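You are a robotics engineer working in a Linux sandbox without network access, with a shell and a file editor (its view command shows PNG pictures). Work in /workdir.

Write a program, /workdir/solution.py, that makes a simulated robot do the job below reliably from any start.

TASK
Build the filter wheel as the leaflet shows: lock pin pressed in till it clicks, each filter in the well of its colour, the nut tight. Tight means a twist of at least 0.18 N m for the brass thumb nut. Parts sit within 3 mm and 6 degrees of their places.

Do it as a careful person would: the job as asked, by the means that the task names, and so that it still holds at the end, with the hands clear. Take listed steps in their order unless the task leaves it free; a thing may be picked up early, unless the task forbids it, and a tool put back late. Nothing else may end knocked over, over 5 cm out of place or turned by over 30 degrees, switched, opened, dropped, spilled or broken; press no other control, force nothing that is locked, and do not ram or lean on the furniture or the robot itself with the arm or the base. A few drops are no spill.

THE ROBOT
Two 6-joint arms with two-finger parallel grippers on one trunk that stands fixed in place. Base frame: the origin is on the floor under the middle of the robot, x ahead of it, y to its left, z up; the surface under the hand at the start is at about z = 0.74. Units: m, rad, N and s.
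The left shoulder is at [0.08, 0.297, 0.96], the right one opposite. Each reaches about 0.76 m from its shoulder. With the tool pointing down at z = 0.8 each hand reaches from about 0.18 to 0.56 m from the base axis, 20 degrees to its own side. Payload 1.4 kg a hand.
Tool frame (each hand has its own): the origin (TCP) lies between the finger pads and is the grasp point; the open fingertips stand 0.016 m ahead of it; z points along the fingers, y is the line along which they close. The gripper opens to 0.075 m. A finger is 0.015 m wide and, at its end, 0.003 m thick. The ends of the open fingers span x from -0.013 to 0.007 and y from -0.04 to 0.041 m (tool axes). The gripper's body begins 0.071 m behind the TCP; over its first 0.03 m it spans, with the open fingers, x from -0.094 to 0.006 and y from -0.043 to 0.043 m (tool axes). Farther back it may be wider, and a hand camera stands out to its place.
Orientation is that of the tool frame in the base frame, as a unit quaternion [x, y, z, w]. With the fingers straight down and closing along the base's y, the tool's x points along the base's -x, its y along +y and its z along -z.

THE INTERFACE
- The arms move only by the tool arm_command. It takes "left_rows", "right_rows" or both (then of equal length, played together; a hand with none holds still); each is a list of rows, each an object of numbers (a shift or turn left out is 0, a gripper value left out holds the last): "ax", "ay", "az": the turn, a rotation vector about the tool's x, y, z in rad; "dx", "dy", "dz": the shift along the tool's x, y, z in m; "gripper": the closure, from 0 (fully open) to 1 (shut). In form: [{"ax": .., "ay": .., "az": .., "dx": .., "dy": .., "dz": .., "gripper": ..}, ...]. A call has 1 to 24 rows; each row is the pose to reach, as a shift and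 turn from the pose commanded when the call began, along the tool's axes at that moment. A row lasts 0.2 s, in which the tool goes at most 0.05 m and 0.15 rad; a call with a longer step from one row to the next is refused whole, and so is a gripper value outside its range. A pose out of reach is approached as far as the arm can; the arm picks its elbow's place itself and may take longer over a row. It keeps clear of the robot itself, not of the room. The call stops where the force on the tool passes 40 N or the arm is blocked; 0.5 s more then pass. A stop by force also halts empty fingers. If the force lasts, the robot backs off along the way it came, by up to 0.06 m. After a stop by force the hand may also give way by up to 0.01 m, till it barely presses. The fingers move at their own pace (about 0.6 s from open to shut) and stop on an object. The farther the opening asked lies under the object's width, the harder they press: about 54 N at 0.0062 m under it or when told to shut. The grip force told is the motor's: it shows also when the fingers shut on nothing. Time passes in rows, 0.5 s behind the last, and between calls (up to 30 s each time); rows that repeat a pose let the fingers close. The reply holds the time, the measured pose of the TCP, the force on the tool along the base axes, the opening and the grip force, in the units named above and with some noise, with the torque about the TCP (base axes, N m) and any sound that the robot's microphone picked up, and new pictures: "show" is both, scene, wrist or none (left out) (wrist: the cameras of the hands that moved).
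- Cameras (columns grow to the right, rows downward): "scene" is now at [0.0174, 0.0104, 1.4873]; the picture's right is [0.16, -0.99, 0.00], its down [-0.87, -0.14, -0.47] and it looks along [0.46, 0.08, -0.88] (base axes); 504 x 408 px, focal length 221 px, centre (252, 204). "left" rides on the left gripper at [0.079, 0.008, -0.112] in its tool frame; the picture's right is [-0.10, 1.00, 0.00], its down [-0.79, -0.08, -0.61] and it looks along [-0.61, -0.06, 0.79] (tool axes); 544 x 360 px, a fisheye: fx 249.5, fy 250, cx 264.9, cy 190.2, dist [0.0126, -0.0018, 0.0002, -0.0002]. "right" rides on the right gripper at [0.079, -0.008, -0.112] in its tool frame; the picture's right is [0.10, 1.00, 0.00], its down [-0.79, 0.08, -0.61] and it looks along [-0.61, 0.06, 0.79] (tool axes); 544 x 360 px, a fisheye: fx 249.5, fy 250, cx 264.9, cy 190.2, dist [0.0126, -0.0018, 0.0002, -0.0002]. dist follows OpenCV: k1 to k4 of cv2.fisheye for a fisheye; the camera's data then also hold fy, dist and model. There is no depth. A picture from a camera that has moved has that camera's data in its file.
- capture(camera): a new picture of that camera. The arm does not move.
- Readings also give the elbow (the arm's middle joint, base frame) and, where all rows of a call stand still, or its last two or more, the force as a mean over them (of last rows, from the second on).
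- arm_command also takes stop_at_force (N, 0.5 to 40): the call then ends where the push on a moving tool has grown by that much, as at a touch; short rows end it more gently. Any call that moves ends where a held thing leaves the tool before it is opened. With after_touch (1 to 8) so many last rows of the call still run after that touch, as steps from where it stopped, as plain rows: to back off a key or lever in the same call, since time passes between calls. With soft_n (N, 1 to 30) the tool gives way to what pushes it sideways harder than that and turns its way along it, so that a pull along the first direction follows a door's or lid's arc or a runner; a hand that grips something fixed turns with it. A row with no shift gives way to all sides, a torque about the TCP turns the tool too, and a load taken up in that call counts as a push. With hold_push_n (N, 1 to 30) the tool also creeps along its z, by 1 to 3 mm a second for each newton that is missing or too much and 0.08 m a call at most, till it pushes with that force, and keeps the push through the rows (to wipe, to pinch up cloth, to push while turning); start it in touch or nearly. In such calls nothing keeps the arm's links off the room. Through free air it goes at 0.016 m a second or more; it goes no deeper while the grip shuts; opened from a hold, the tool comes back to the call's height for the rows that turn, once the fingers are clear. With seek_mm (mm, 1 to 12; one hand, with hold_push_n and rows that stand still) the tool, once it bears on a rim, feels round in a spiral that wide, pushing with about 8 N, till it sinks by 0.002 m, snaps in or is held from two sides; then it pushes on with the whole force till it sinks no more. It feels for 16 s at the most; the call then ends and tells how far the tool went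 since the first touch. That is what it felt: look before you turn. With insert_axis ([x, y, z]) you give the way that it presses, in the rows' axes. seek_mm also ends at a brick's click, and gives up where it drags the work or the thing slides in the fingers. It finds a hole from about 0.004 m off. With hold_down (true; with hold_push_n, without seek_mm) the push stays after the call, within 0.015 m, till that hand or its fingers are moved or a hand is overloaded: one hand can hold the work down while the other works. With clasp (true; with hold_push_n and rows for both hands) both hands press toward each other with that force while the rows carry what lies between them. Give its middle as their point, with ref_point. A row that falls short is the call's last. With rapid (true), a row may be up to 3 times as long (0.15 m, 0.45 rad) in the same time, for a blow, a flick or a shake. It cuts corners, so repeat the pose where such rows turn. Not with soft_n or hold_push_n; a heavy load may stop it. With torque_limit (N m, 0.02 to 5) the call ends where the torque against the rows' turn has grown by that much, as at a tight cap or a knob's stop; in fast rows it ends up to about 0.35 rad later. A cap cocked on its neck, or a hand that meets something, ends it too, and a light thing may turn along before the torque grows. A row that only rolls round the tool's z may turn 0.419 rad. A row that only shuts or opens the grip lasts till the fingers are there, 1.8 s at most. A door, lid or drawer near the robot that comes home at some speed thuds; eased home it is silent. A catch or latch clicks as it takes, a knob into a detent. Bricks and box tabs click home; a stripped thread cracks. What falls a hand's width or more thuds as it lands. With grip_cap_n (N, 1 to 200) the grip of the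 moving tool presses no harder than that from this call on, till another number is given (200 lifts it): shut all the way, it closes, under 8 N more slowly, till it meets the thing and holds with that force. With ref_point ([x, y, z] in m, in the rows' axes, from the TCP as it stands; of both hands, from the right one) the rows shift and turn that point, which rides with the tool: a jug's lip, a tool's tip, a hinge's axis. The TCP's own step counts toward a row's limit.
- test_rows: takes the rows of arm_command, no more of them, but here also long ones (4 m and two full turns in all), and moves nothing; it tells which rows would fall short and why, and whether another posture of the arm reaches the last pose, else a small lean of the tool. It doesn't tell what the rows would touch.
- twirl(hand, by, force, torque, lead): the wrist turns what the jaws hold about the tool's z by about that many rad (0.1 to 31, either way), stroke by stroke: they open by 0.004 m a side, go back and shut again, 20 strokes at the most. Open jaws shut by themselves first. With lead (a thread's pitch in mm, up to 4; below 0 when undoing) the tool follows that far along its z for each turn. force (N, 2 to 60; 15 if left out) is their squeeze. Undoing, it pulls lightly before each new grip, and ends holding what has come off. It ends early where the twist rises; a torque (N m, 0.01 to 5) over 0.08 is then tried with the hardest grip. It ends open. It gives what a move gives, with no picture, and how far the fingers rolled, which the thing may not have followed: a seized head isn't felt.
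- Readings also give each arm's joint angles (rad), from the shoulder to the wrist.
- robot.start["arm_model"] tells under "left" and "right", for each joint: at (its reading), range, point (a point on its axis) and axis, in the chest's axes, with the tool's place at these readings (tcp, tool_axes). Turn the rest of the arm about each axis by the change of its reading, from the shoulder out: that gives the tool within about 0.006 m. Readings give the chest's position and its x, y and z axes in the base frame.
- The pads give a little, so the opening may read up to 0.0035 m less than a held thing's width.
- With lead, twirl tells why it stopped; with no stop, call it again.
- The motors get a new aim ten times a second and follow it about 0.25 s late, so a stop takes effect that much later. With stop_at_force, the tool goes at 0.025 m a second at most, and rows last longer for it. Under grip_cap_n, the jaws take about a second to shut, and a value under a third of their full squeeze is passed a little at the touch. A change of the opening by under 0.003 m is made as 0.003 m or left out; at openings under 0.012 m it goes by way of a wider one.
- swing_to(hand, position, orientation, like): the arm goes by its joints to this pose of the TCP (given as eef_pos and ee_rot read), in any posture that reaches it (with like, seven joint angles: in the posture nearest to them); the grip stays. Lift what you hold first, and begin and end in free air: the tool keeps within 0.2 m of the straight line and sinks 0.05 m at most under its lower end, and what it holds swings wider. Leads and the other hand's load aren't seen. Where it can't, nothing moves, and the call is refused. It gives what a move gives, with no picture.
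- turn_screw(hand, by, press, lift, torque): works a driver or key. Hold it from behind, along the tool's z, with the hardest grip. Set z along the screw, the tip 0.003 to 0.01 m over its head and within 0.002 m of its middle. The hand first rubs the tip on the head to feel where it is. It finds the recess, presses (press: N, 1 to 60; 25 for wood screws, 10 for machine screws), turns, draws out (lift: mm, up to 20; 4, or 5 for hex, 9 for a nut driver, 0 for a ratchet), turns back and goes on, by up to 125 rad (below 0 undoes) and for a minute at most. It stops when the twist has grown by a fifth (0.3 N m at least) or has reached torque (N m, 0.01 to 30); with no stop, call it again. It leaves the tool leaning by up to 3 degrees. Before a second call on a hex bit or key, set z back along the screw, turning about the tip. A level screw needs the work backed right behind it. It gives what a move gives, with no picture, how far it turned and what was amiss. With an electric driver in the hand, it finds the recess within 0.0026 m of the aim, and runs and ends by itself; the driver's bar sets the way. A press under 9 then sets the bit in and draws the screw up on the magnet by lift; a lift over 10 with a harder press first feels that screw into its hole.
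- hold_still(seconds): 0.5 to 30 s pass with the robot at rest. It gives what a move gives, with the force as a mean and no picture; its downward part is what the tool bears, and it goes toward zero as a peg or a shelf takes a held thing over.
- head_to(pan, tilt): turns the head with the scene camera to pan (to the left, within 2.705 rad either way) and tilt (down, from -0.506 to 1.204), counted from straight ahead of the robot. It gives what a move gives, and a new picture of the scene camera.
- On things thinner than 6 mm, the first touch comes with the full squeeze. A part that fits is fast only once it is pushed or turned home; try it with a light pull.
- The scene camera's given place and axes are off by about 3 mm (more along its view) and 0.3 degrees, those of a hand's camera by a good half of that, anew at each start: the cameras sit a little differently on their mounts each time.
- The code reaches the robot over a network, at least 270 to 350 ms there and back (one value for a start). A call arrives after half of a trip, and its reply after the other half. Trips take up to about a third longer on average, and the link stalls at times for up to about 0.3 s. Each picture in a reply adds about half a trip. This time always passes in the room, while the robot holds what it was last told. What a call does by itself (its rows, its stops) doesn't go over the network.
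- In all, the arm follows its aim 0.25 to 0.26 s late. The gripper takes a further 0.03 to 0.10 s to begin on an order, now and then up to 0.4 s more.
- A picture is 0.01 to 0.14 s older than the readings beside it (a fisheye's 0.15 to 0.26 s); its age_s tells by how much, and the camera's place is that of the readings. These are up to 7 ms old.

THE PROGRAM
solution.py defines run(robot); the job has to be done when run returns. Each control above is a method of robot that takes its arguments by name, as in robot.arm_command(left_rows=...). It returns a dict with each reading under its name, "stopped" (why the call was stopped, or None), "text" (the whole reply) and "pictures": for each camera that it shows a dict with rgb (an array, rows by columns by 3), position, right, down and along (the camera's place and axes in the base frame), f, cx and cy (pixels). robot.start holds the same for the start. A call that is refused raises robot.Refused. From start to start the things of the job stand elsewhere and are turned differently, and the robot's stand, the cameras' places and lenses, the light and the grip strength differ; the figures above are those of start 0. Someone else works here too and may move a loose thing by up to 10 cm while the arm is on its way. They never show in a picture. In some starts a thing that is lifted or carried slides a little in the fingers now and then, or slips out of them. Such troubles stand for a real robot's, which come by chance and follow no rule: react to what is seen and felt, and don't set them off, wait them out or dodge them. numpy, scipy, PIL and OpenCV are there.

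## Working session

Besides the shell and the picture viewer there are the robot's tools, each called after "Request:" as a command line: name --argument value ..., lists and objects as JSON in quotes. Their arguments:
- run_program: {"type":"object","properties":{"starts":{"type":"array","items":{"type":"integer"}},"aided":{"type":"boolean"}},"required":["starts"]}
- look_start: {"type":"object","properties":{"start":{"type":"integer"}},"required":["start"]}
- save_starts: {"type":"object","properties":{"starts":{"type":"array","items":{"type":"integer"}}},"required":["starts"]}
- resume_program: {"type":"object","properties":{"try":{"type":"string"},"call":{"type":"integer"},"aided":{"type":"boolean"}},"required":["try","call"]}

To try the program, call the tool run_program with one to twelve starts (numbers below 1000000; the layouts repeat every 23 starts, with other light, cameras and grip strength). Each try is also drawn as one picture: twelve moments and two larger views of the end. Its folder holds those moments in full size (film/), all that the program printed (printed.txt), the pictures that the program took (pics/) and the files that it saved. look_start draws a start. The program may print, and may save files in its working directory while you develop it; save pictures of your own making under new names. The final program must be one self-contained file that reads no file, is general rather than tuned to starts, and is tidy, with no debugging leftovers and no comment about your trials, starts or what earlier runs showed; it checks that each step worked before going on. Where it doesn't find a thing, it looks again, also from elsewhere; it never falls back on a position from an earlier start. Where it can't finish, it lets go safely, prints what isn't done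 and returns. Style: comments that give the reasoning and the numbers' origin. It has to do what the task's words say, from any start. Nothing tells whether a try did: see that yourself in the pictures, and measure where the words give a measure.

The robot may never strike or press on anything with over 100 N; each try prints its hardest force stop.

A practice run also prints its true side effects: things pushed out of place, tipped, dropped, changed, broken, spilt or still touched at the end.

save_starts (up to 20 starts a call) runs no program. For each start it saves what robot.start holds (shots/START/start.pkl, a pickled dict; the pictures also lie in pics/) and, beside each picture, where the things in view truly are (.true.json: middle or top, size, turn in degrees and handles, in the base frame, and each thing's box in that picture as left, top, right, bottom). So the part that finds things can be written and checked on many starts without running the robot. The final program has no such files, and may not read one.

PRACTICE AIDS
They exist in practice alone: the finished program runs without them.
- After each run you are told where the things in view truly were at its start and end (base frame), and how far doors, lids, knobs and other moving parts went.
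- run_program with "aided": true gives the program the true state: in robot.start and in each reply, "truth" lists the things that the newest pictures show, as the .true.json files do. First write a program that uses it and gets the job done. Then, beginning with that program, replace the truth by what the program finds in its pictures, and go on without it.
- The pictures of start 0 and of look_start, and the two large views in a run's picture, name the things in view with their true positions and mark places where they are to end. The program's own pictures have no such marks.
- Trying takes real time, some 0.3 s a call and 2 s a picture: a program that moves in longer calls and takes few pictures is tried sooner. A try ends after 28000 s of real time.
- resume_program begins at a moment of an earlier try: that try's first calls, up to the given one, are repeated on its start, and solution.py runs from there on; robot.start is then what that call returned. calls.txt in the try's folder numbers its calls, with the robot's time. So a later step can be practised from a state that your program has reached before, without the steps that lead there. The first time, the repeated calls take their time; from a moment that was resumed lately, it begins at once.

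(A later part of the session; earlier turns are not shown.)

```bash
cd /workdir && wc -l src/*.py && cat src/a_geom.py src/b_shapes.py
```

```text
   171 src/a_geom.py
   218 src/b_shapes.py
   686 src/c_vision.py
   191 src/d_arm.py
   204 src/e_plan.py
   537 src/f_job.py
  2007 total
import itertools
from collections import Counter, namedtuple

import cv2
import numpy as np
from scipy.optimize import linear_sum_assignment
from scipy.spatial.transform import Rotation

MM = 1e-3
DEG = np.pi / 180
TABLE = 0.74
EX, EY, EZ = np.eye(3)
DOWN = np.diag([-1.0, 1.0, -1.0])       # fingers straight down, closing along the base's y


class Trouble(Exception):
    """A step did not work out."""


class Lost(Trouble):
    """A part is not where it was believed to be."""

    def __init__(self, part):
        super().__init__(f'the {part.name} is not where it was')
        self.part = part


# ---------------------------------------------------------------- geometry

def rot(vector):
    return cv2.Rodrigues(np.asarray(vector, float))[0]


def rotvec(R):
    return Rotation.from_matrix(R).as_rotvec()


def unit(v):
    return v / (np.linalg.norm(v, axis=-1, keepdims=True) + 1e-12)


def skew(v):
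    return np.array([[0, -v[2], v[1]], [v[2], 0, -v[0]], [-v[1], v[0], 0]])


def wrap(angle):
    return (angle + np.pi) % (2 * np.pi) - np.pi


def heading(v):
    return np.arctan2(v[1], v[0])


def pitch(v):
    return np.arctan2(v[0], v[2])


def polar(radius, angle, z=0.0):
    return np.array([radius * np.cos(angle), radius * np.sin(angle), z])


def attitude(yaw, lean):
    """Tool axes for fingers that lean from the vertical toward the direction yaw.

    With a positive lean the hand's camera is on the low side."""
    return rot(yaw * EZ) @ rot(-lean * EY) @ DOWN


class Lens:
    """Pinhole or OpenCV fisheye projection, in the camera's axes."""

    def __init__(self, picture):
        self.f = np.array([picture['f'], picture.get('fy', picture['f'])], float)
        self.centre = np.array([picture['cx'], picture['cy']], float)
        self.bend = None if picture.get('dist') is None else [*picture['dist'][::-1], 1.0]

    def project(self, points):
        if self.bend is None:
            return points[..., :2] / np.maximum(points[..., 2:], MM) * self.f + self.centre
        off = np.linalg.norm(points[..., :2], axis=-1, keepdims=True) + 1e-12
        angle = np.arctan2(off, points[..., 2:])
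        return points[..., :2] * angle * np.polyval(self.bend, angle ** 2) / off * self.f + self.centre

    def rays(self, pixels):
        flat = (pixels - self.centre) / self.f
        off = np.linalg.norm(flat, axis=-1, keepdims=True) + 1e-12
        if self.bend is None:
            angle = np.arctan(off)
        else:
            angle = off
            for _ in range(3):
                angle = off / np.polyval(self.bend, angle ** 2)
        return np.concatenate([flat / off * np.sin(angle), np.cos(angle)], -1)


class Chain:
    """Kinematics of one arm, from robot.start['arm_model']."""

    JOINTS = [0, 1, 3, 4, 5, 6]         # the third of the seven readings is no real joint
    BEND = 0.36     # with a straighter elbow its friction would read as the 40 N that stop a call
    FOLD = 2.75     # with a sharper elbow the hand may meet the upper arm
    # Measured on the arms: each joint's stiffness in N m/rad, and how far its aim must lead before
    # it breaks loose, in rad, signed so that a shake of all of them barely moves the tool.
    STIFF = np.array([40, 80, 80, 10, 10, 8])
    STICK = np.array([4, 12, -12, 8, 5, 5]) * 1e-3

    def __init__(self, start, side):
        model = start['arm_model'][side]
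        origin, axes = np.array(start['chest position']), np.array(start['chest axes']).T
        self.home = np.array(model['at'])[self.JOINTS]
        self.low, self.high = np.array(model['range'])[self.JOINTS].T
        self.high[2] = self.FOLD
        self.points = np.array(model['point'])[self.JOINTS] @ axes.T + origin
        self.axes = unit(np.array(model['axis'])[self.JOINTS] @ axes.T)
        self.tcp = axes @ model['tcp'] + origin
        self.tool = Rotation.from_matrix(axes @ np.array(model['tool_axes']).T).as_matrix()
        self.shoulder = self.points[0]
        rest = self.home.copy()
        rest[0] -= heading(np.cross(self.axes[1], EZ)) / self.axes[0, 2]
        rest[4] -= np.arcsin(self.axes[5] @ self.axes[3]) / (np.cross(self.axes[4], self.axes[5]) @ self.axes[3])
        rest[5] = 0
        p, R, J, points = self.forward(rest)
        axes = J[3:].T
        wrist = points[5] + axes[5] * (axes[5] @ (points[4] - points[5]))
        self.rest = rest, R, axes, points, wrist, R.T @ (wrist - p)

    def forward(self, q):
        """Tool place, tool axes, 6 x 6 Jacobian, and a point on each joint's axis."""
        R, shift = np.eye(3), np.zeros(3)
        axes, points = np.empty((6, 3)), np.empty((6, 3))
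        for i in range(6):
            axes[i], points[i] = R @ self.axes[i], R @ self.points[i] + shift
            R = R @ rot(self.axes[i] * (q[i] - self.home[i]))
            shift = points[i] - R @ self.points[i]
        p = R @ self.tcp + shift
        return p, R @ self.tool, np.hstack([np.cross(axes, p - points), axes]).T, points

    def inverse(self, p, R, bend=BEND):
        """Joint angles, elbow up, for a tool pose, and their margin: how far they are from a stop
        in rad, or from the end of the reach in dm; negative if the pose is out of reach.

        The arm is a base turn, three pitch joints in one plane, and a yaw and a roll joint whose
        axes meet. All is reckoned from a rest pose that has that plane along the base's x."""
        rest, tool, axes, points, wrist, in_tool = self.rest
        target = p + R @ in_tool - self.shoulder
        back = rot(-heading(target) * EZ)
        turn = back @ R @ tool.T
        roll_axis = turn @ axes[5]
        swivel = np.arcsin(np.clip(roll_axis[1] / np.cross(axes[4], axes[5])[1], -1, 1))
        dip = wrap(pitch(roll_axis) - pitch(axes[5]))
        roll = cv2.Rodrigues(rot(-swivel * axes[4]) @ rot(-dip * EY) @ turn)[0].ravel() @ axes[5]
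        span = back @ target + self.shoulder - rot(dip * EY) @ (wrist - points[3]) - points[1]
        upper, fore = points[2] - points[1], points[3] - points[2]
        a, b, c = (np.hypot(v[0], v[2]) for v in (upper, fore, span))
        spare = np.sqrt(a * a + b * b + 2 * a * b * np.cos(bend)) - c
        c += min(spare, 0)
        lift, drop = np.arccos(np.clip([(a * a + c * c - b * b) / (2 * a * c),
                                        (b * b + c * c - a * a) / (2 * b * c)], -1, 1))
        first, second = pitch(span) - lift - pitch(upper), pitch(span) + drop - pitch(fore)
        q = rest + [heading(target) * axes[0, 2], first, second - first, dip - second, swivel, roll]
        return q, min(10 * spare, np.min(q - self.low), np.min(self.high - q))

    def loads(self, q):
        """Each joint's torque from 1 kg at the elbow, at the wrist and in the hand, in N m."""
        p, R, J, points = self.forward(q)
        torque = np.zeros(6)
        for place, carriers in ((points[2], 2), (points[3], 3), (p + R @ [-0.04, 0, -0.13], 6)):
            moments = np.cross(place - points[:carriers], -9.81 * EZ)
            torque[:carriers] += np.sum(J[3:, :carriers].T * moments, axis=1)
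        return torque


# ---------------------------------------------------------------- shapes
#
# Sizes are in mm, each part with its origin in the middle of its underside. They are the
# parts' own, as measured with the hand cameras. Colours are linear RGB over the table's.

BLACK, GREY, STEEL = (0.05, 0.05, 0.05), (0.38, 0.4, 0.46), (1.3, 1.33, 1.4)
WHITE, BRASS, SLATE = (1.9, 1.95, 2.05), (0.6, 0.36, 0.04), (0.115, 0.125, 0.155)
GLOW, DARK = (1.7, 1.5, 0.7), (0.08, 0.08, 0.08)
TINTS = {'purple': (0.4, 0.13, 0.85), 'blue': (0.085, 0.31, 1.25), 'green': (0.07, 0.65, 0.19),
         'yellow': (1.6, 1.18, 0.06), 'orange': (1.6, 0.48, 0.07), 'red': (1.18, 0.08, 0.075)}
# In the hand's shadow these may be brighter or darker than the table: only their outlines tell.
PALE = ('diffuser', 'washer')
# The wells lie on a 52 mm circle, at these angles from the turret's tab.
WELLS = {name: polar(52 * MM, angle * DEG) for name, angle in
         dict(purple=210, blue=150, green=90, yellow=30, orange=330, red=270).items()}
WINDOW = np.array([0, -52, 38]) * MM
SOCKET = np.array([88, 0, 38]) * MM


class Tube:
    """An upright cylinder, perhaps with holes (x, y, radius) right through it."""

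    def __init__(self, colour, radius, low, high, at=(0, 0), bore=0, holes=(), bevel=0.0,
                 edges='top foot wall bore'):
        self.colour, self.edges = np.array(colour), edges.split()
        self.radius, self.low, self.high, self.bevel = np.array([radius, low, high, bevel]) * MM
        self.at, self.bore = np.array([*at[:2], 0]) * MM, bore * MM
        self.holes = [np.array(hole) * MM for hole in ([(*at[:2], bore)] if bore else holes)]
        self.middle = self.at + EZ * (self.low + self.high) / 2
        self.span = np.hypot(self.radius, (self.high - self.low) / 2)

    @staticmethod
    def chord(origin, rays, x, y, radius):
        """Where rays enter and leave an endless upright cylinder (NaN for a miss)."""
        offset, flat = origin[:2] - (x, y), rays[:, :2]
        a, b = np.sum(flat * flat, axis=1) + 1e-12, flat @ offset
        square = b * b - a * (offset @ offset - radius ** 2)
        root = np.sqrt(np.where(square > 0, square, np.nan))
        return (-b - root) / a, (-b + root) / a

    def hit(self, origin, rays):
        """Distance along each ray (inf for a miss) and the surface's normal there."""
        faces = (np.array([[self.low], [self.high]]) - origin[2]) / (rays[:, 2] + 1e-12)
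        enter, leave = self.chord(origin, rays, *self.at[:2], self.radius)
        near, far = np.maximum(enter, faces.min(0)), np.minimum(leave, faces.max(0))
        outward = (origin + near[:, None] * rays - self.at) * [1, 1, 0] / self.radius
        normals = np.where((near > enter)[:, None], -np.sign(rays[:, 2:]) * EZ, outward)
        for hole in self.holes:
            enter, leave = self.chord(origin, rays, *hole)
            inside = (enter < near) & (near < leave)
            near = np.where(inside, leave, near)
            normals[inside] = -0.8 * EZ     # little light gets into a hole
        return np.where((near < far) & (near > 0), near, np.inf), normals

    def curves(self, step):
        """Edges as (points, tangents, outward directions, radius of rounding)."""
        rims = (('top', self.radius - self.bevel, self.high - self.bevel, 1, 1, self.bevel),
                ('foot', self.radius - self.bevel, self.low + self.bevel, 1, -1, self.bevel),
                ('bore', self.bore, self.high, -1, 1, 0))
        for name, radius, z, out, up, rounding in rims:
            if name in self.edges and radius > 0:
                count = int(np.clip(2 * np.pi * radius / step, 8, 80))
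                angles = (np.arange(count) + 0.5) * 2 * np.pi / count
                radial = np.c_[np.cos(angles), np.sin(angles), 0 * angles]
                yield (self.at + radius * radial + z * EZ, np.cross(EZ, radial),
                       unit(out * radial + up * EZ), rounding, name)
        if 'wall' in self.edges:
            for sense in (1, -1):
                yield line(self.at + (self.low + self.bevel) * EZ,
                           self.at + (self.high - self.bevel) * EZ, step, None, self.radius,
                           'wall', sense)

    def gap(self, points):
        """Distance of points from the solid, holes not counted; negative inside."""
        out = np.linalg.norm((points - self.at)[:, :2], axis=1) - self.radius
        up = np.maximum(self.low - points[:, 2], points[:, 2] - self.high)
        return np.hypot(np.maximum(out, 0), np.maximum(up, 0)) + np.minimum(np.maximum(out, up), 0)


def line(a, b, step, outward, rounding, name, sense=1):
    count = int(np.clip(np.linalg.norm(b - a) / step, 1, 30))
    points = a + np.outer((np.arange(count) + 0.5) / count, b - a)
    tangents = np.tile(sense * unit(b - a), (count, 1))
    return points, tangents, None if outward is None else np.tile(outward, (count, 1)), rounding, name


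class Block:
    """A convex solid: all points with normal . point <= offset for each (normal, offset)."""

    def __init__(self, colour, planes, middle, span, lines=()):
        planes = np.array(planes, float)
        planes /= np.linalg.norm(planes[:, :3], axis=1, keepdims=True)
        self.colour, self.normals, self.offsets = np.array(colour), planes[:, :3], planes[:, 3] * MM
        self.middle, self.span, self.lines = np.array(middle) * MM, span * MM, lines

    def hit(self, origin, rays):
        slope = rays @ self.normals.T + 1e-12
        reach = (self.offsets - self.normals @ origin) / slope
        entries = np.where(slope < 0, reach, -np.inf)
        near, far = entries.max(1), np.where(slope > 0, reach, np.inf).min(1)
        return np.where((near < far) & (near > 0), near, np.inf), self.normals[entries.argmax(1)]

    def curves(self, step):
        for k, (a, b, outward, rounding) in enumerate(self.lines):
            yield line(np.array(a) * MM, np.array(b) * MM, step, unit(np.array(outward, float)),
                       rounding * MM, k)

    def gap(self, points):
        beyond = points @ self.normals.T - self.offsets
        return beyond.max(1)


def box(colour, low, high, rounding=None):
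    """An upright box; with a radius of rounding its twelve edges can be fitted to a picture."""
    low, high = np.array(low, float), np.array(high, float)
    middle, half, lines = (low + high) / 2, (high - low) / 2, []
    if rounding is not None:
        for axis, signs in itertools.product(range(3), itertools.product((-1, 1), repeat=2)):
            outward, along = np.insert(signs, axis, 0), np.eye(3)[axis] * (half[axis] - 2 * rounding)
            centre = middle + outward * (half - rounding)
            lines.append((centre - along, centre + along, outward, rounding))
    planes = np.vstack([np.c_[np.eye(3), high], -np.c_[np.eye(3), low]])
    return Block(colour, planes, middle, np.linalg.norm(half), lines)


def cell(tint):
    return [Tube(BLACK, 15.95, 0, 14.8, bevel=0.3),
            Tube(tint, 15.96, 5, 10.8, edges='top'),
            Tube(tint, 13.05, 14.8, 15.1, edges='top')]


def leaflet():
    """An A3 sheet that leans back by 30 degrees, with its pictures as dark patches."""
    up, back = np.array([0.5, 0, 0.866]), np.array([0.866, 0, -0.5])

    def patch(shade, left, right, low, high, proud=0.3, deep=0):
        planes = [(*up, high), (*-up, -low), (*EY, -left), (*-EY, right), (*-back, proud), (*back, deep)]
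        middle = up * (low + high) / 2 - EY * (left + right) / 2
        return Block((shade,) * 3, planes, middle, np.hypot(right - left, high - low) / 2 + deep)

    return [patch(1.4, -212, 212, 0, 303, proud=0, deep=6),
            patch(0.2, -145, -60, 22, 72), patch(0.25, 62, 142, 9, 74),
            patch(0.5, -190, -120, 105, 148), patch(0.55, -102, 199, 92, 130),
            patch(0.15, -194, -117, 193, 237), patch(0.5, -93, 172, 190, 232),
            patch(0.6, -206, 0, 272, 292)]


SHAPES = {
    'floor': [box((np.nan,) * 3, (-1500, -1500, -2), (0, 1500, -1))],   # masks what lies off the table
    'leaflet': leaflet(),
    'lamp': [box(SLATE, (-100, -88, 1.4), (104, 88, 38), rounding=4),
             Tube(STEEL, 22.1, 38, 41, at=WINDOW / MM, bore=18.5, edges='top'),
             Tube(GLOW, 18.5, 38, 38.2, at=WINDOW / MM, edges=''),
             Tube(WHITE, 8.85, 38, 51, at=SOCKET / MM, bore=3.1, edges='top wall bore'),
             Tube(SLATE, 5, 38, 86, edges=''),
             Tube(GREY, 3, 86, 104, edges='')],
    'turret': [Tube(GREY, 78, 0.4, 4.2, holes=[(*well[:2] / MM, 14) for well in WELLS.values()],
                    edges='top foot'),
               Tube(GREY, 10.5, 0.4, 4.1, at=SOCKET / MM, bore=3.5, edges='top foot'),
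               Tube(GREY, 15, 4.2, 34, bore=5.5, edges='top wall bore'),
               *[Tube(TINTS[name], 20.4, 4.2, 9, at=well / MM, bore=16.5, edges='top foot bore')
                 for name, well in WELLS.items()]],
    'collar': [Tube(BRASS, 12, 0, 14, bore=5.5, bevel=0.3, edges='top foot wall')],
    'diffuser': [Tube(WHITE, 17.7, 0, 11.9, edges='top')],
    'pin': [Tube(TINTS['red'], 7, 14, 34, bevel=0.8), Tube(GREY, 2.5, 0, 14, edges='wall')],
    'holder': [Tube(SLATE, 24, 0, 2.5, edges='top foot'), Tube(SLATE, 20, 2.5, 20, bore=3.6, edges='top wall bore')],
    **{name: cell(tint) for name, tint in TINTS.items()},
    'keeper': [Tube(BLACK, 39.1, 0, 2, bore=15.5, edges='top foot'), Tube(BLACK, 19.5, 2, 14, bore=15.5)],
    'washer': [Tube(WHITE, 17.85, 0, 10, bore=3.4, edges='top bore')],
    'nut': [Tube(BRASS, 14.1, 4, 15, bore=3.1, bevel=0.3, edges='top wall bore'),
            Tube(BRASS, 8.5, 0, 4, bore=3.1, edges='')],
}

# Where test_rows says that a hand meets the robot's body, with 20 mm to spare.
TRUNK = box(DARK, (-300, -500, 0), (175, 500, 865))

# The diameter that the jaws take, and from where to where along the axis; how far above the part's
# underside the fingers must end, to clear the rims around its seat (mm); its weight (N).
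Grip = namedtuple('Grip', 'width low high clear weight')
GRIPS = {name: Grip(*np.array(sizes) * MM, weight) for name, (*sizes, weight) in dict(
    collar=(24, 0, 14, 2, 0.4), diffuser=(35.4, 0, 12, 4, 0.15), turret=(30, 4, 34, 12, 0.9),
    pin=(14, 14, 34, 17, 0.05), keeper=(39, 2, 14, 3.5, 0.2), washer=(35.7, 0, 10, 1, 0.6),
    nut=(28, 4, 15, 3, 0.6), **dict.fromkeys(TINTS, (32, 0, 15, 6, 0.1))).items()}
TWINS = [('collar', 'nut'), ('diffuser', 'washer'), tuple(TINTS)]     # parts of like shape


def waist(name):
    return (GRIPS[name].low + GRIPS[name].high) / 2 * EZ


def axis_of(yaw, tilt):
    return rot(yaw * EZ) @ rot(-tilt * EY) @ EZ


def underside(name, tilt):
    """How far a tilted part reaches below the middle of its gripped length."""
    return max(solid.radius * abs(np.sin(tilt)) + (waist(name)[2] - z) * np.cos(tilt)
               for solid in SHAPES[name] for z in (solid.low, solid.high))


def hand_shape(opening):
    """The two wedge fingers and the gripper's body, in the tool's axes."""
    solids, half = [], opening / 2 / MM
    for s in (-1, 1):
        common = [(1, 0, 0, 6.6), (0, -s, 0, -half), (0, 0, 1, 16.8), (0, 0, -1, 75),
                  (-1, 0, 0.895, 19.3), (0, s, 0, half + 24)]
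        corners = [(-34, 1.1, -16.5), (-6.9, -0.5, 13.8), (6, 0, 16.85), (6.6, 2.7, 17.1),
                   (6.65, 7.67, -11.2), (6.8, 20.4, -42)]
        corners = [(x, s * (half + y), z) for x, y, z in corners]
        outline = [(a, b, out, 0) for a, b, out in
                   zip(corners, corners[1:], [(0, -s, 0), (0, -s, 0), EZ, (0, s, 0), (0, s, 0)])]
        middle = (-30, s * (half + 10), -35)
        solids += [Block(DARK, common + [(0, s, 0.176, half + 5.7)], middle, 70, outline),
                   Block(DARK, common + [(0, s, 0.412, half + 3.1)], middle, 70)]
    # The body is marked as of unknown colour, which masks it in the pictures.
    return solids + [box((np.nan,) * 3, (-94, -max(half + 30, 55), -200), (9, max(half + 30, 55), -57))]
```

```bash
cd /workdir && cat src/c_vision.py | head -420
```

```text
# ---------------------------------------------------------------- what is where
#
# One Kalman filter holds the errors of all poses: parts, cameras, and the arms' joints. The
# pictures then place the parts relative to the real fingers, whatever the motors read.

class Belief:
    def __init__(self):
        self.x, self.P = np.zeros(0), np.zeros((0, 0))

    def add(self, spread):
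        slot = np.arange(len(spread)) + len(self.x)
        self.x, self.P = np.pad(self.x, (0, len(slot))), np.pad(self.P, (0, len(slot)))
        self.loosen(slot, spread)
        return slot

    def loosen(self, slot, spread):
        self.P[slot, slot] += np.square(spread)

    def fade(self, slot, keep, spread):
        """Keep only a share of what is known about these errors."""
        self.x[slot] *= keep
        self.P[slot] *= np.reshape(keep, (-1, 1))
        self.P[:, slot] *= keep
        self.loosen(slot, np.sqrt(1 - np.square(keep)) * spread)

    def solve(self, prior, H, miss, weight):
        """One Gauss-Newton step on the measurements and the prior; gives the new covariance."""
        weighted = H.T * weight
        P = np.linalg.solve(np.eye(len(prior)) + self.P @ weighted @ H, self.P)
        self.x = prior + P @ (weighted @ (miss + H @ (self.x - prior)))
        return (P + P.T) / 2


def spreads(side, up, tilt, turn):
    """Standard deviations of a pose, from mm and degrees."""
    return np.array([side * MM, side * MM, up * MM, tilt * DEG, tilt * DEG, turn * DEG])


class Frame:
    """A pose relative to a parent frame (None: the base), with six errors in the belief."""

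    def __init__(self, belief, parent, p, R, spread):
        self.belief, self.slot = belief, belief.add(np.zeros(6))
        self.put(parent, p, R, spread)

    def put(self, parent, p, R, spread):
        self.parent, self.p, self.R = parent, np.array(p, float), R
        self.belief.fade(self.slot, np.zeros(6), spread)

    def local(self):
        error = self.belief.x[self.slot]
        return self.p + error[:3], rot(error[3:]) @ self.R

    def pose(self):
        p, R = self.local()
        if self.parent is None:
            return p, R
        origin, axes = self.parent.pose()
        return origin + axes @ p, axes @ R

    def point(self, offset):
        p, R = self.pose()
        return p + R @ offset

    def jacobian(self, at):
        """How each error shifts (rows 0-2) and turns (3-5) a point that rides on this frame."""
        if self.parent is None:
            J, axes = np.zeros((6, len(self.belief.x))), np.eye(3)
        else:
            J, axes = self.parent.jacobian(at), self.parent.pose()[1]
        J[:3, self.slot[:3]] = J[3:, self.slot[3:]] = axes
        J[:3, self.slot[3:]] = -skew(at - self.pose()[0]) @ axes
        return J

    def attach(self, parent, spread):
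        """From now on ride on another frame, from the present pose and with what is known of it."""
        (p, R), (origin, axes) = self.pose(), parent.pose()
        change = np.eye(len(self.belief.x))
        change[self.slot] = np.kron(np.eye(2), axes.T) @ (self.jacobian(p) - parent.jacobian(p))
        self.belief.P = change @ self.belief.P @ change.T
        self.belief.x[self.slot] = 0
        self.parent, self.p, self.R = parent, axes.T @ (p - origin), axes.T @ R
        self.belief.loosen(self.slot, spread)


class Body(Frame):
    """A part: a frame with a shape."""

    def __init__(self, belief, name):
        super().__init__(belief, None, np.zeros(3), np.eye(3), np.zeros(6))
        self.name, self.solids, self.known = name, SHAPES[name], False
        self.middle = self.solids[0].middle
        self.span = max(np.linalg.norm(s.middle - self.middle) + s.span for s in self.solids)
        self.loose = np.zeros(6)        # how it can get out of place where it is now


class Hand:
    """The true pose of a tool. The arm's mount is off a little, and each joint is off from its
    reading by a constant, by a sag that goes with its load, and by a rest that changes as the
    arm moves (play, mostly)."""

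    OFFSET = np.array([12, 18, 18, 45, 30, 50]) * 1e-3      # the 2 to 6 degrees sit in the wrist
    SAG = np.array([0, 0.4, 1.8, 8, 1, 0]) * 1e-3           # rad per N m of Chain.loads
    REST = np.array([2.5, 1.5, 2.5, 2.5, 1.5, 1.5]) * 1e-3
    name = 'hand'

    def __init__(self, belief, start, side):
        self.belief, self.side, self.chain = belief, side, Chain(start, side)
        self.slot = belief.add(np.r_[self.OFFSET, 0.5 * self.SAG + 5e-4, self.REST])
        self.mount = Frame(belief, None, self.chain.shoulder, np.eye(3),
                           np.array([10 * MM, 4 * MM, 4 * MM, 0.005, 0.015, 0]))
        # At the start the tool's pose is known from the arm's model, to more digits than it reads.
        self.q, self.push, picture = self.chain.home, np.zeros(6), start['pictures'][side]
        self.lens_at = self.chain.tool.T @ (picture['position'] - self.chain.tcp)
        self.lens_axes = self.chain.tool.T @ camera_axes(picture)
        self.camera = Frame(belief, self, self.lens_at, self.lens_axes, spreads(1.6, 1.8, 0.15, 0.15))
        self.middle, self.span = np.array([-0.02, 0, -0.03]), 0.2
        self.read(start)

    def read(self, reply, aim=None):
        # Angles and quaternion come rounded to about 0.1 degrees; a picture's axes are finer.
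        picture = (reply.get('pictures') or {}).get(self.side)
        angles = np.array(reply[self.side + '_joint angles'])[Chain.JOINTS]
        R = camera_axes(picture) @ self.lens_axes.T if picture else self.chain.forward(angles)[1]
        q = self.chain.inverse(np.array(reply[self.side + '_eef_pos']), R, bend=0)[0]
        keep = np.full(6, np.exp(-np.linalg.norm(q - self.q) / 1.0))
        keep[0] *= np.exp(-abs(q[0] - self.q[0]) / 0.01)    # the base joint has play both ways
        # What a joint lags behind its aim, beyond its friction, is a push, and that bends the arm too.
        lag = np.zeros(6) if aim is None else aim - q
        push = Chain.STIFF * (lag - np.clip(lag, -abs(Chain.STICK), abs(Chain.STICK)))
        self.belief.fade(self.slot[12:], keep * np.exp(-np.linalg.norm(push - self.push) / 5), self.REST)
        self.q, self.push, self.torque = q, push, self.chain.loads(q) - push
        self.opening = reply[self.side + '_opening']
        self.solids = hand_shape(self.opening)

    def error(self, torque):
        offset, sag, rest = self.belief.x[self.slot].reshape(3, 6)
        return offset + (self.SAG + sag) * torque + rest

    def pose_at(self, q, torque=None):
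        p, R = self.chain.forward(q + self.error(self.chain.loads(q) if torque is None else torque))[:2]
        origin, axes = self.mount.pose()
        return origin + axes @ (p - self.chain.shoulder), axes @ R

    def pose(self):
        return self.pose_at(self.q, self.torque)

    def joints_for(self, p, R):
        """The joint readings at which the tool truly has this pose, and their margin."""
        origin, axes = self.mount.pose()
        q, margin = self.chain.inverse(self.chain.shoulder + (p - origin) @ axes, axes.T @ R)
        q = q - self.error(self.chain.loads(q))
        return q, min(margin, np.min(q - self.chain.low), np.min(self.chain.high - q))

    def jacobian(self, at):
        joints = self.chain.forward(self.q + self.error(self.torque))[2]
        joints[:3] -= skew(at - self.pose()[0]) @ joints[3:]
        J = self.mount.jacobian(at)
        J[:, self.slot] = np.hstack([joints, joints * self.torque, joints])
        return J


def camera_axes(picture):
    axes = np.array([picture['right'], picture['down'], picture['along']], float).T
    return Rotation.from_matrix(axes).as_matrix()


def cast(scene, eye, rays):
    """Trace rays into a list of (body, place, axes): distance, colour, and index of the body."""
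    depth, colour = np.full(len(rays), np.inf), np.ones((len(rays), 3))
    owner = np.full(len(rays), -1)
    for k, (body, p, R) in enumerate(scene):
        origin, local = (eye - p) @ R, rays @ R
        if not passing(origin, local, body).size:
            continue
        for solid in body.solids:
            some = passing(origin, local, solid)
            if some.size:
                reach, normals = solid.hit(origin, local[some])
                first = reach < depth[some]
                some = some[first]
                depth[some], owner[some] = reach[first], k
                colour[some] = np.outer(np.interp(normals[first] @ R[2], (-1, 0, 1), (0.1, 0.35, 1)), solid.colour)
    return depth, colour, owner


def passing(origin, rays, thing):
    """Which rays pass through a thing's bounding sphere."""
    offset = thing.middle - origin
    square = offset @ offset - thing.span ** 2
    return np.flatnonzero(rays @ offset > (np.sqrt(square) if square > 0 else -np.inf))


def sample(image, pixels, how=cv2.INTER_LINEAR):
    return cv2.remap(image, pixels.astype(np.float32), None, how, borderMode=cv2.BORDER_REPLICATE)


def blur(image, sigma):
    return cv2.GaussianBlur(image, (0, 0), sigma)


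def features(colour):
    """Log brightness and two log colour ratios: a shadow or a colour cast only shifts them."""
    mix = np.array([[1, 1, 1], [2.5, -2.5, 0], [1.25, 1.25, -2.5]]).T / 3
    floor = 0.05 + 0.08 * colour.max(-1, keepdims=True)
    return (np.log(colour + floor) @ mix).astype(np.float32)


def outlines(image):
    """The direction of each edge as a doubled angle, of a length that goes to 1 with its contrast.
    Metal may be brighter or darker than what is behind it; this is the same either way."""
    slopes = (cv2.Sobel(image, cv2.CV_32F, *order, scale=1 / 8) for order in ((1, 0), (0, 1)))
    gx, gy = (slope - blur(slope, 2) for slope in slopes)       # a shadow's even slope is no edge
    xx, yy, xy = (blur(np.sum(term, axis=2), 0.7) for term in (gx * gx, gy * gy, gx * gy))
    return np.dstack([xx - yy, 2 * xy]) / (xx + yy + 0.025 ** 2)[..., None]


class View:
    """A picture, and the frame of the camera that took it."""

    def __init__(self, picture, camera):
        self.camera, self.lens = camera, Lens(picture)
        # Blur mixes light, not its code, so edges are measured in linear light.
        light = (np.asarray(picture['rgb'], np.float32) / 255) ** 2.2
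        self.size = np.array(light.shape[1::-1])
        # The table is the largest bright surface; its colour serves as white.
        flat = light[::4, ::4].reshape(-1, 3)
        ranked = flat[np.argsort(flat.sum(1))]
        white = np.median(ranked[int(0.7 * len(flat)):int(0.95 * len(flat))], axis=0)
        self.light = light / white
        self.features = features(self.light)

    def project(self, points):
        p, R = self.camera.pose()
        return self.lens.project((points - p) @ R)

    def rays(self, pixels):
        return self.lens.rays(pixels) @ self.camera.pose()[1].T

    def inside(self, pixels):
        ok = np.all((pixels > 3) & (pixels < self.size - 4), axis=-1)
        if self.lens.bend is not None:      # the fisheye's corners are black
            ok &= np.linalg.norm(pixels - self.lens.centre, axis=-1) < 258
        return ok

    def slopes(self, points):
        """Pixels per metre at these points: one 2 x 3 matrix each."""
        moved = self.project(points[:, None] + np.vstack([np.zeros(3), 1e-5 * np.eye(3)]))
        return (moved[:, 1:] - moved[:, :1]).transpose(0, 2, 1) / 1e-5

    def sensitivity(self, body, points, slopes):
        """How the belief's errors move points of a body along directions of the picture."""
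        origin = body.pose()[0]
        relative = body.jacobian(origin) - self.camera.jacobian(origin)
        return np.hstack([slopes, np.cross(points - origin, slopes)]) @ relative

    def template(self, scene, k, absent=False):
        """Render the scene's k-th body, and what rides on it, with a rim of its surroundings;
        or, if absent, the same patch without it.

        Gives the pixel grid, features, weights, and the share of the body that can be seen."""
        body, p, R = scene[k]
        eye = self.camera.pose()[0]
        ring = np.vstack([curve[0] for curve in Tube(DARK, body.span / MM, 0, 0).curves(body.span / 2)
                          if curve[4] == 'top'])
        middle = p + R @ body.middle
        toward = unit(middle - eye)
        across = unit(np.cross(toward, self.camera.pose()[1][:, 0]))
        outline = self.project(middle + ring[:, :1] * across * 1.15 + ring[:, 1:2] * np.cross(toward, across) * 1.15)
        low, high = np.maximum(outline.min(0) - 3, -30), np.minimum(outline.max(0) + 3, self.size + 30)
        if np.any(high - low < 6) or toward @ self.camera.pose()[1][:, 2] < 0:
            return None
        step = max(1, int(np.ceil(max(high - low) / 64)))
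        grid = np.stack(np.meshgrid(*[np.arange(int(a), b, step) for a, b in zip(low, high)]), -1)
        rays = self.rays(grid.reshape(-1, 2))
        _, colour, owner = cast(scene, eye, rays)
        owner = owner.reshape(grid.shape[:2])
        usable = self.inside(grid) & ~np.isnan(colour[:, 0]).reshape(owner.shape)
        riders = [i for i, thing in enumerate(scene) if i == k or getattr(thing[0], 'parent', None) is body]
        own = np.isin(owner, riders) & usable
        whole = np.sum(cast(scene[k:k + 1], eye, rays)[2] == 0)
        if own.sum() < 12:
            return None
        rim = 2 * int(np.clip(0.15 * np.sqrt(own.sum()), 2, 4)) + 1
        weight = cv2.dilate(own.astype(np.uint8), np.ones((rim, rim))) * usable
        hand = np.isin(owner, [i for i, thing in enumerate(scene) if thing[0].name == 'hand'])
        weight *= 1 - cv2.dilate(hand.astype(np.uint8), np.ones((3, 3)))
        if absent:
            colour = cast([thing for i, thing in enumerate(scene) if i not in riders], eye, rays)[1]
        looks = features(blur(np.nan_to_num(colour, nan=0.1).reshape(*owner.shape, 3), 0.7))
        return grid, looks, weight.astype(np.float32), own.sum() / whole

    def evidence(self, scene, k):
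        """Other things may look like the k-th body: only what it explains beyond them counts."""
        drawn = [self.template(scene, k, absent) for absent in (False, True)]
        present, absent = (self.match(*d[:3], 2)[0].max() if d else 0 for d in drawn)
        return present - max(absent, 0) ** 2

    def match(self, grid, looks, weight, reach, shaded=True):
        """Agreement (-1 to 1) of a template with the picture, for each shift up to reach px."""
        step = grid[0, 1, 0] - grid[0, 0, 0]
        count = int(np.ceil(reach / step))
        spans = [grid[0, 0, i] + step * np.arange(-count, grid.shape[1 - i] + count) for i in (0, 1)]
        patch = sample(blur(self.features, 0.4 * step) if step > 1 else self.features,
                       np.stack(np.meshgrid(*spans), -1))
        weight = weight / (weight.sum() + 1e-6)

        def mean(image, kernel=weight):
            return cv2.matchTemplate(image, kernel, cv2.TM_CCORR)

        def likeness(seen, drawn, level=0.0):
            power = mean(np.sum(seen ** 2, axis=2)) - level + np.sum(weight * np.sum(drawn ** 2, axis=2))
            return 2 * mean(seen, drawn * weight[..., None]) / (power + 1e-3)

        lines = outlines(looks)
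        agreement = likeness(outlines(patch), lines * np.linalg.norm(lines, axis=2, keepdims=True))
        if shaded:
            level = sum(mean(plane) ** 2 for plane in cv2.split(patch))
            agreement = (2 * agreement + likeness(patch, looks - np.tensordot(weight, looks, 2), level)) / 3
        shifts = step * np.arange(-count, count + 1)
        return agreement, np.stack(np.meshgrid(shifts, shifts), -1)

    def edges(self, scene, k):
        """Points on the visible edges of the scene's k-th body, in its own axes, with their
        tangents and the step in colour to be expected across them."""
        body, p, R = scene[k]
        eye = self.camera.pose()[0]
        origin = (eye - p) @ R
        pixel = max(np.linalg.norm(body.middle - origin), 0.12) / self.lens.f[0]
        found = []
        for j, solid in enumerate(body.solids):
            for points, tangents, outward, rounding, name in solid.curves(4 * pixel):
                sight = unit(points - origin)
                side = unit(np.cross(sight, tangents))
                if outward is None:     # a wall's outline: where the line of sight grazes it
                    back = rounding / np.linalg.norm(np.cross(points - origin, tangents), axis=1)[:, None]
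                    side = side * np.sqrt(np.maximum(1 - back ** 2, 0)) - back * np.cross(tangents, side)
                else:                   # a rounded edge: its outline if it has one, else its middle
                    facing = np.sum(side * outward, axis=1, keepdims=True)
                    side = np.where(np.abs(facing) > 0.7, side * np.sign(facing), outward)
                slack = np.full((len(points), 1), 0 if outward is None else rounding)
                found.append(np.hstack([points + rounding * side, tangents, slack]))
                self.tags += [(body.name, j, name)] * len(points)
        points, tangents, slack = np.split(np.vstack(found), [3, 6], axis=1)
        world = p + points @ R.T
        pixels, normals, _ = self.across(world, tangents @ R.T)
        aside = normals * (1.2 + 0.5 * slack / pixel)
        depth, colour, _ = cast(scene, eye, self.rays(np.vstack([pixels, pixels - aside, pixels + aside])))
        _, before, after = np.split(colour, 3)
        contrast = np.linalg.norm(np.sqrt(after) - np.sqrt(before), axis=1)
        keep = depth[:len(points)] > np.linalg.norm(world - eye, axis=1) - 1.5 * MM - 1.5 * slack[:, 0]
        keep &= self.inside(pixels) & (contrast > 0.2)
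        self.tags = [t for t, ok in zip(self.tags, keep) if ok]
        return points[keep], tangents[keep], unit(after - before)[keep]

    def across(self, points, tangents):
        """Pixels of edge points, the edge's normals there, and pixels per metre along those."""
        slopes = self.slopes(points)
        normals = unit(np.einsum('nij,nj->ni', slopes, tangents))[:, ::-1] * [-1, 1]
        return self.project(points), normals, np.einsum('ni,nij->nj', normals, slopes)

    def measure(self, body, points, tangents, steps, reach):
        """Find the edges within reach px: sensitivities, misses in px, and trust (0 to 1)."""
        p, R = body.pose()
        world = p + points @ R.T
        pixels, normals, slopes = self.across(world, tangents @ R.T)
        offsets = np.arange(-reach - 1, reach + 1.01, 0.25)
        track = pixels[:, None] + offsets[:, None] * normals[:, None]
        along = (normals[:, ::-1] * [-1, 1])[:, None]
        profile = sum(sample(self.light, track + k * along, cv2.INTER_CUBIC) for k in (-1, 0, 1)) / 3
        rise = np.einsum('nsc,nc->ns', profile[:, 4:] - profile[:, :-4], steps)
        if body.name == 'washer':       # bright steel, or dull grey
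            rise = np.abs(rise)
        before, peak, after = rise[:, :-2], rise[:, 1:-1], rise[:, 2:]
        offsets = offsets[3:-3]
        score = np.where((peak >= before) & (peak > after), peak, 0) * np.exp(-(offsets / reach) ** 2)
        best = np.arange(len(points)), score.argmax(1)
        a, b, c = before[best], peak[best], after[best]
        miss = offsets[best[1]] + 0.125 * np.clip((a - c) / (a - 2 * b + c - 1e-9), -1, 1)
        if body.span < 0.06:    # blur would pass for a change of size, so its distance is left alone
            sight = unit(p + R @ body.middle - self.camera.pose()[0])
            slopes = slopes - np.outer(slopes @ sight, sight)
        # Grain grows about as the root of the brightness.
        strength = np.maximum(b, 0) * (score[best] > 0) / np.sqrt(np.abs(profile).mean((1, 2)) + 0.02)
        return self.sensitivity(body, world, slopes), miss, np.clip(strength / 0.25 - 0.2, 0, 1)


Find = namedtuple('Find', 'score place yaw tilt')


class World:
    """The parts, the hands and the cameras, as far as the pictures have shown them."""

    def __init__(self, start):
        self.belief = Belief()
        self.table = Frame(self.belief, None, TABLE * EZ, np.eye(3), spreads(0, 2, 0, 0))
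        self.head = Frame(self.belief, None, np.zeros(3), np.eye(3), np.zeros(6))
        self.hands = {side: Hand(self.belief, start, side) for side in ('left', 'right')}
        self.parts = {name: Body(self.belief, name) for name in SHAPES}
        self.offers = {}

    def head_view(self, picture):
        self.head.put(None, picture['position'], camera_axes(picture), spreads(3, 4, 0.3, 0.3))
        return View(picture, self.head)

    def scene(self, view=None):
        things = [part for part in self.parts.values() if part.known]
        if view is not None and view.camera.parent is not None:
            things.append(view.camera.parent)
        return [(thing, *thing.pose()) for thing in things]

    @staticmethod
    def resting(name, place, yaw, tilt):
        """A part's pose over the table, when it rests on a level surface at this place."""
        R = rot(yaw * EZ) @ rot(-tilt * EY)
        return (place + underside(name, tilt) * EZ - R @ waist(name) if tilt else place), R

    def lay(self, part, place, yaw, tilt=0.0):
        """Take it that a part rests there. On top of other things it may well be askew."""
```

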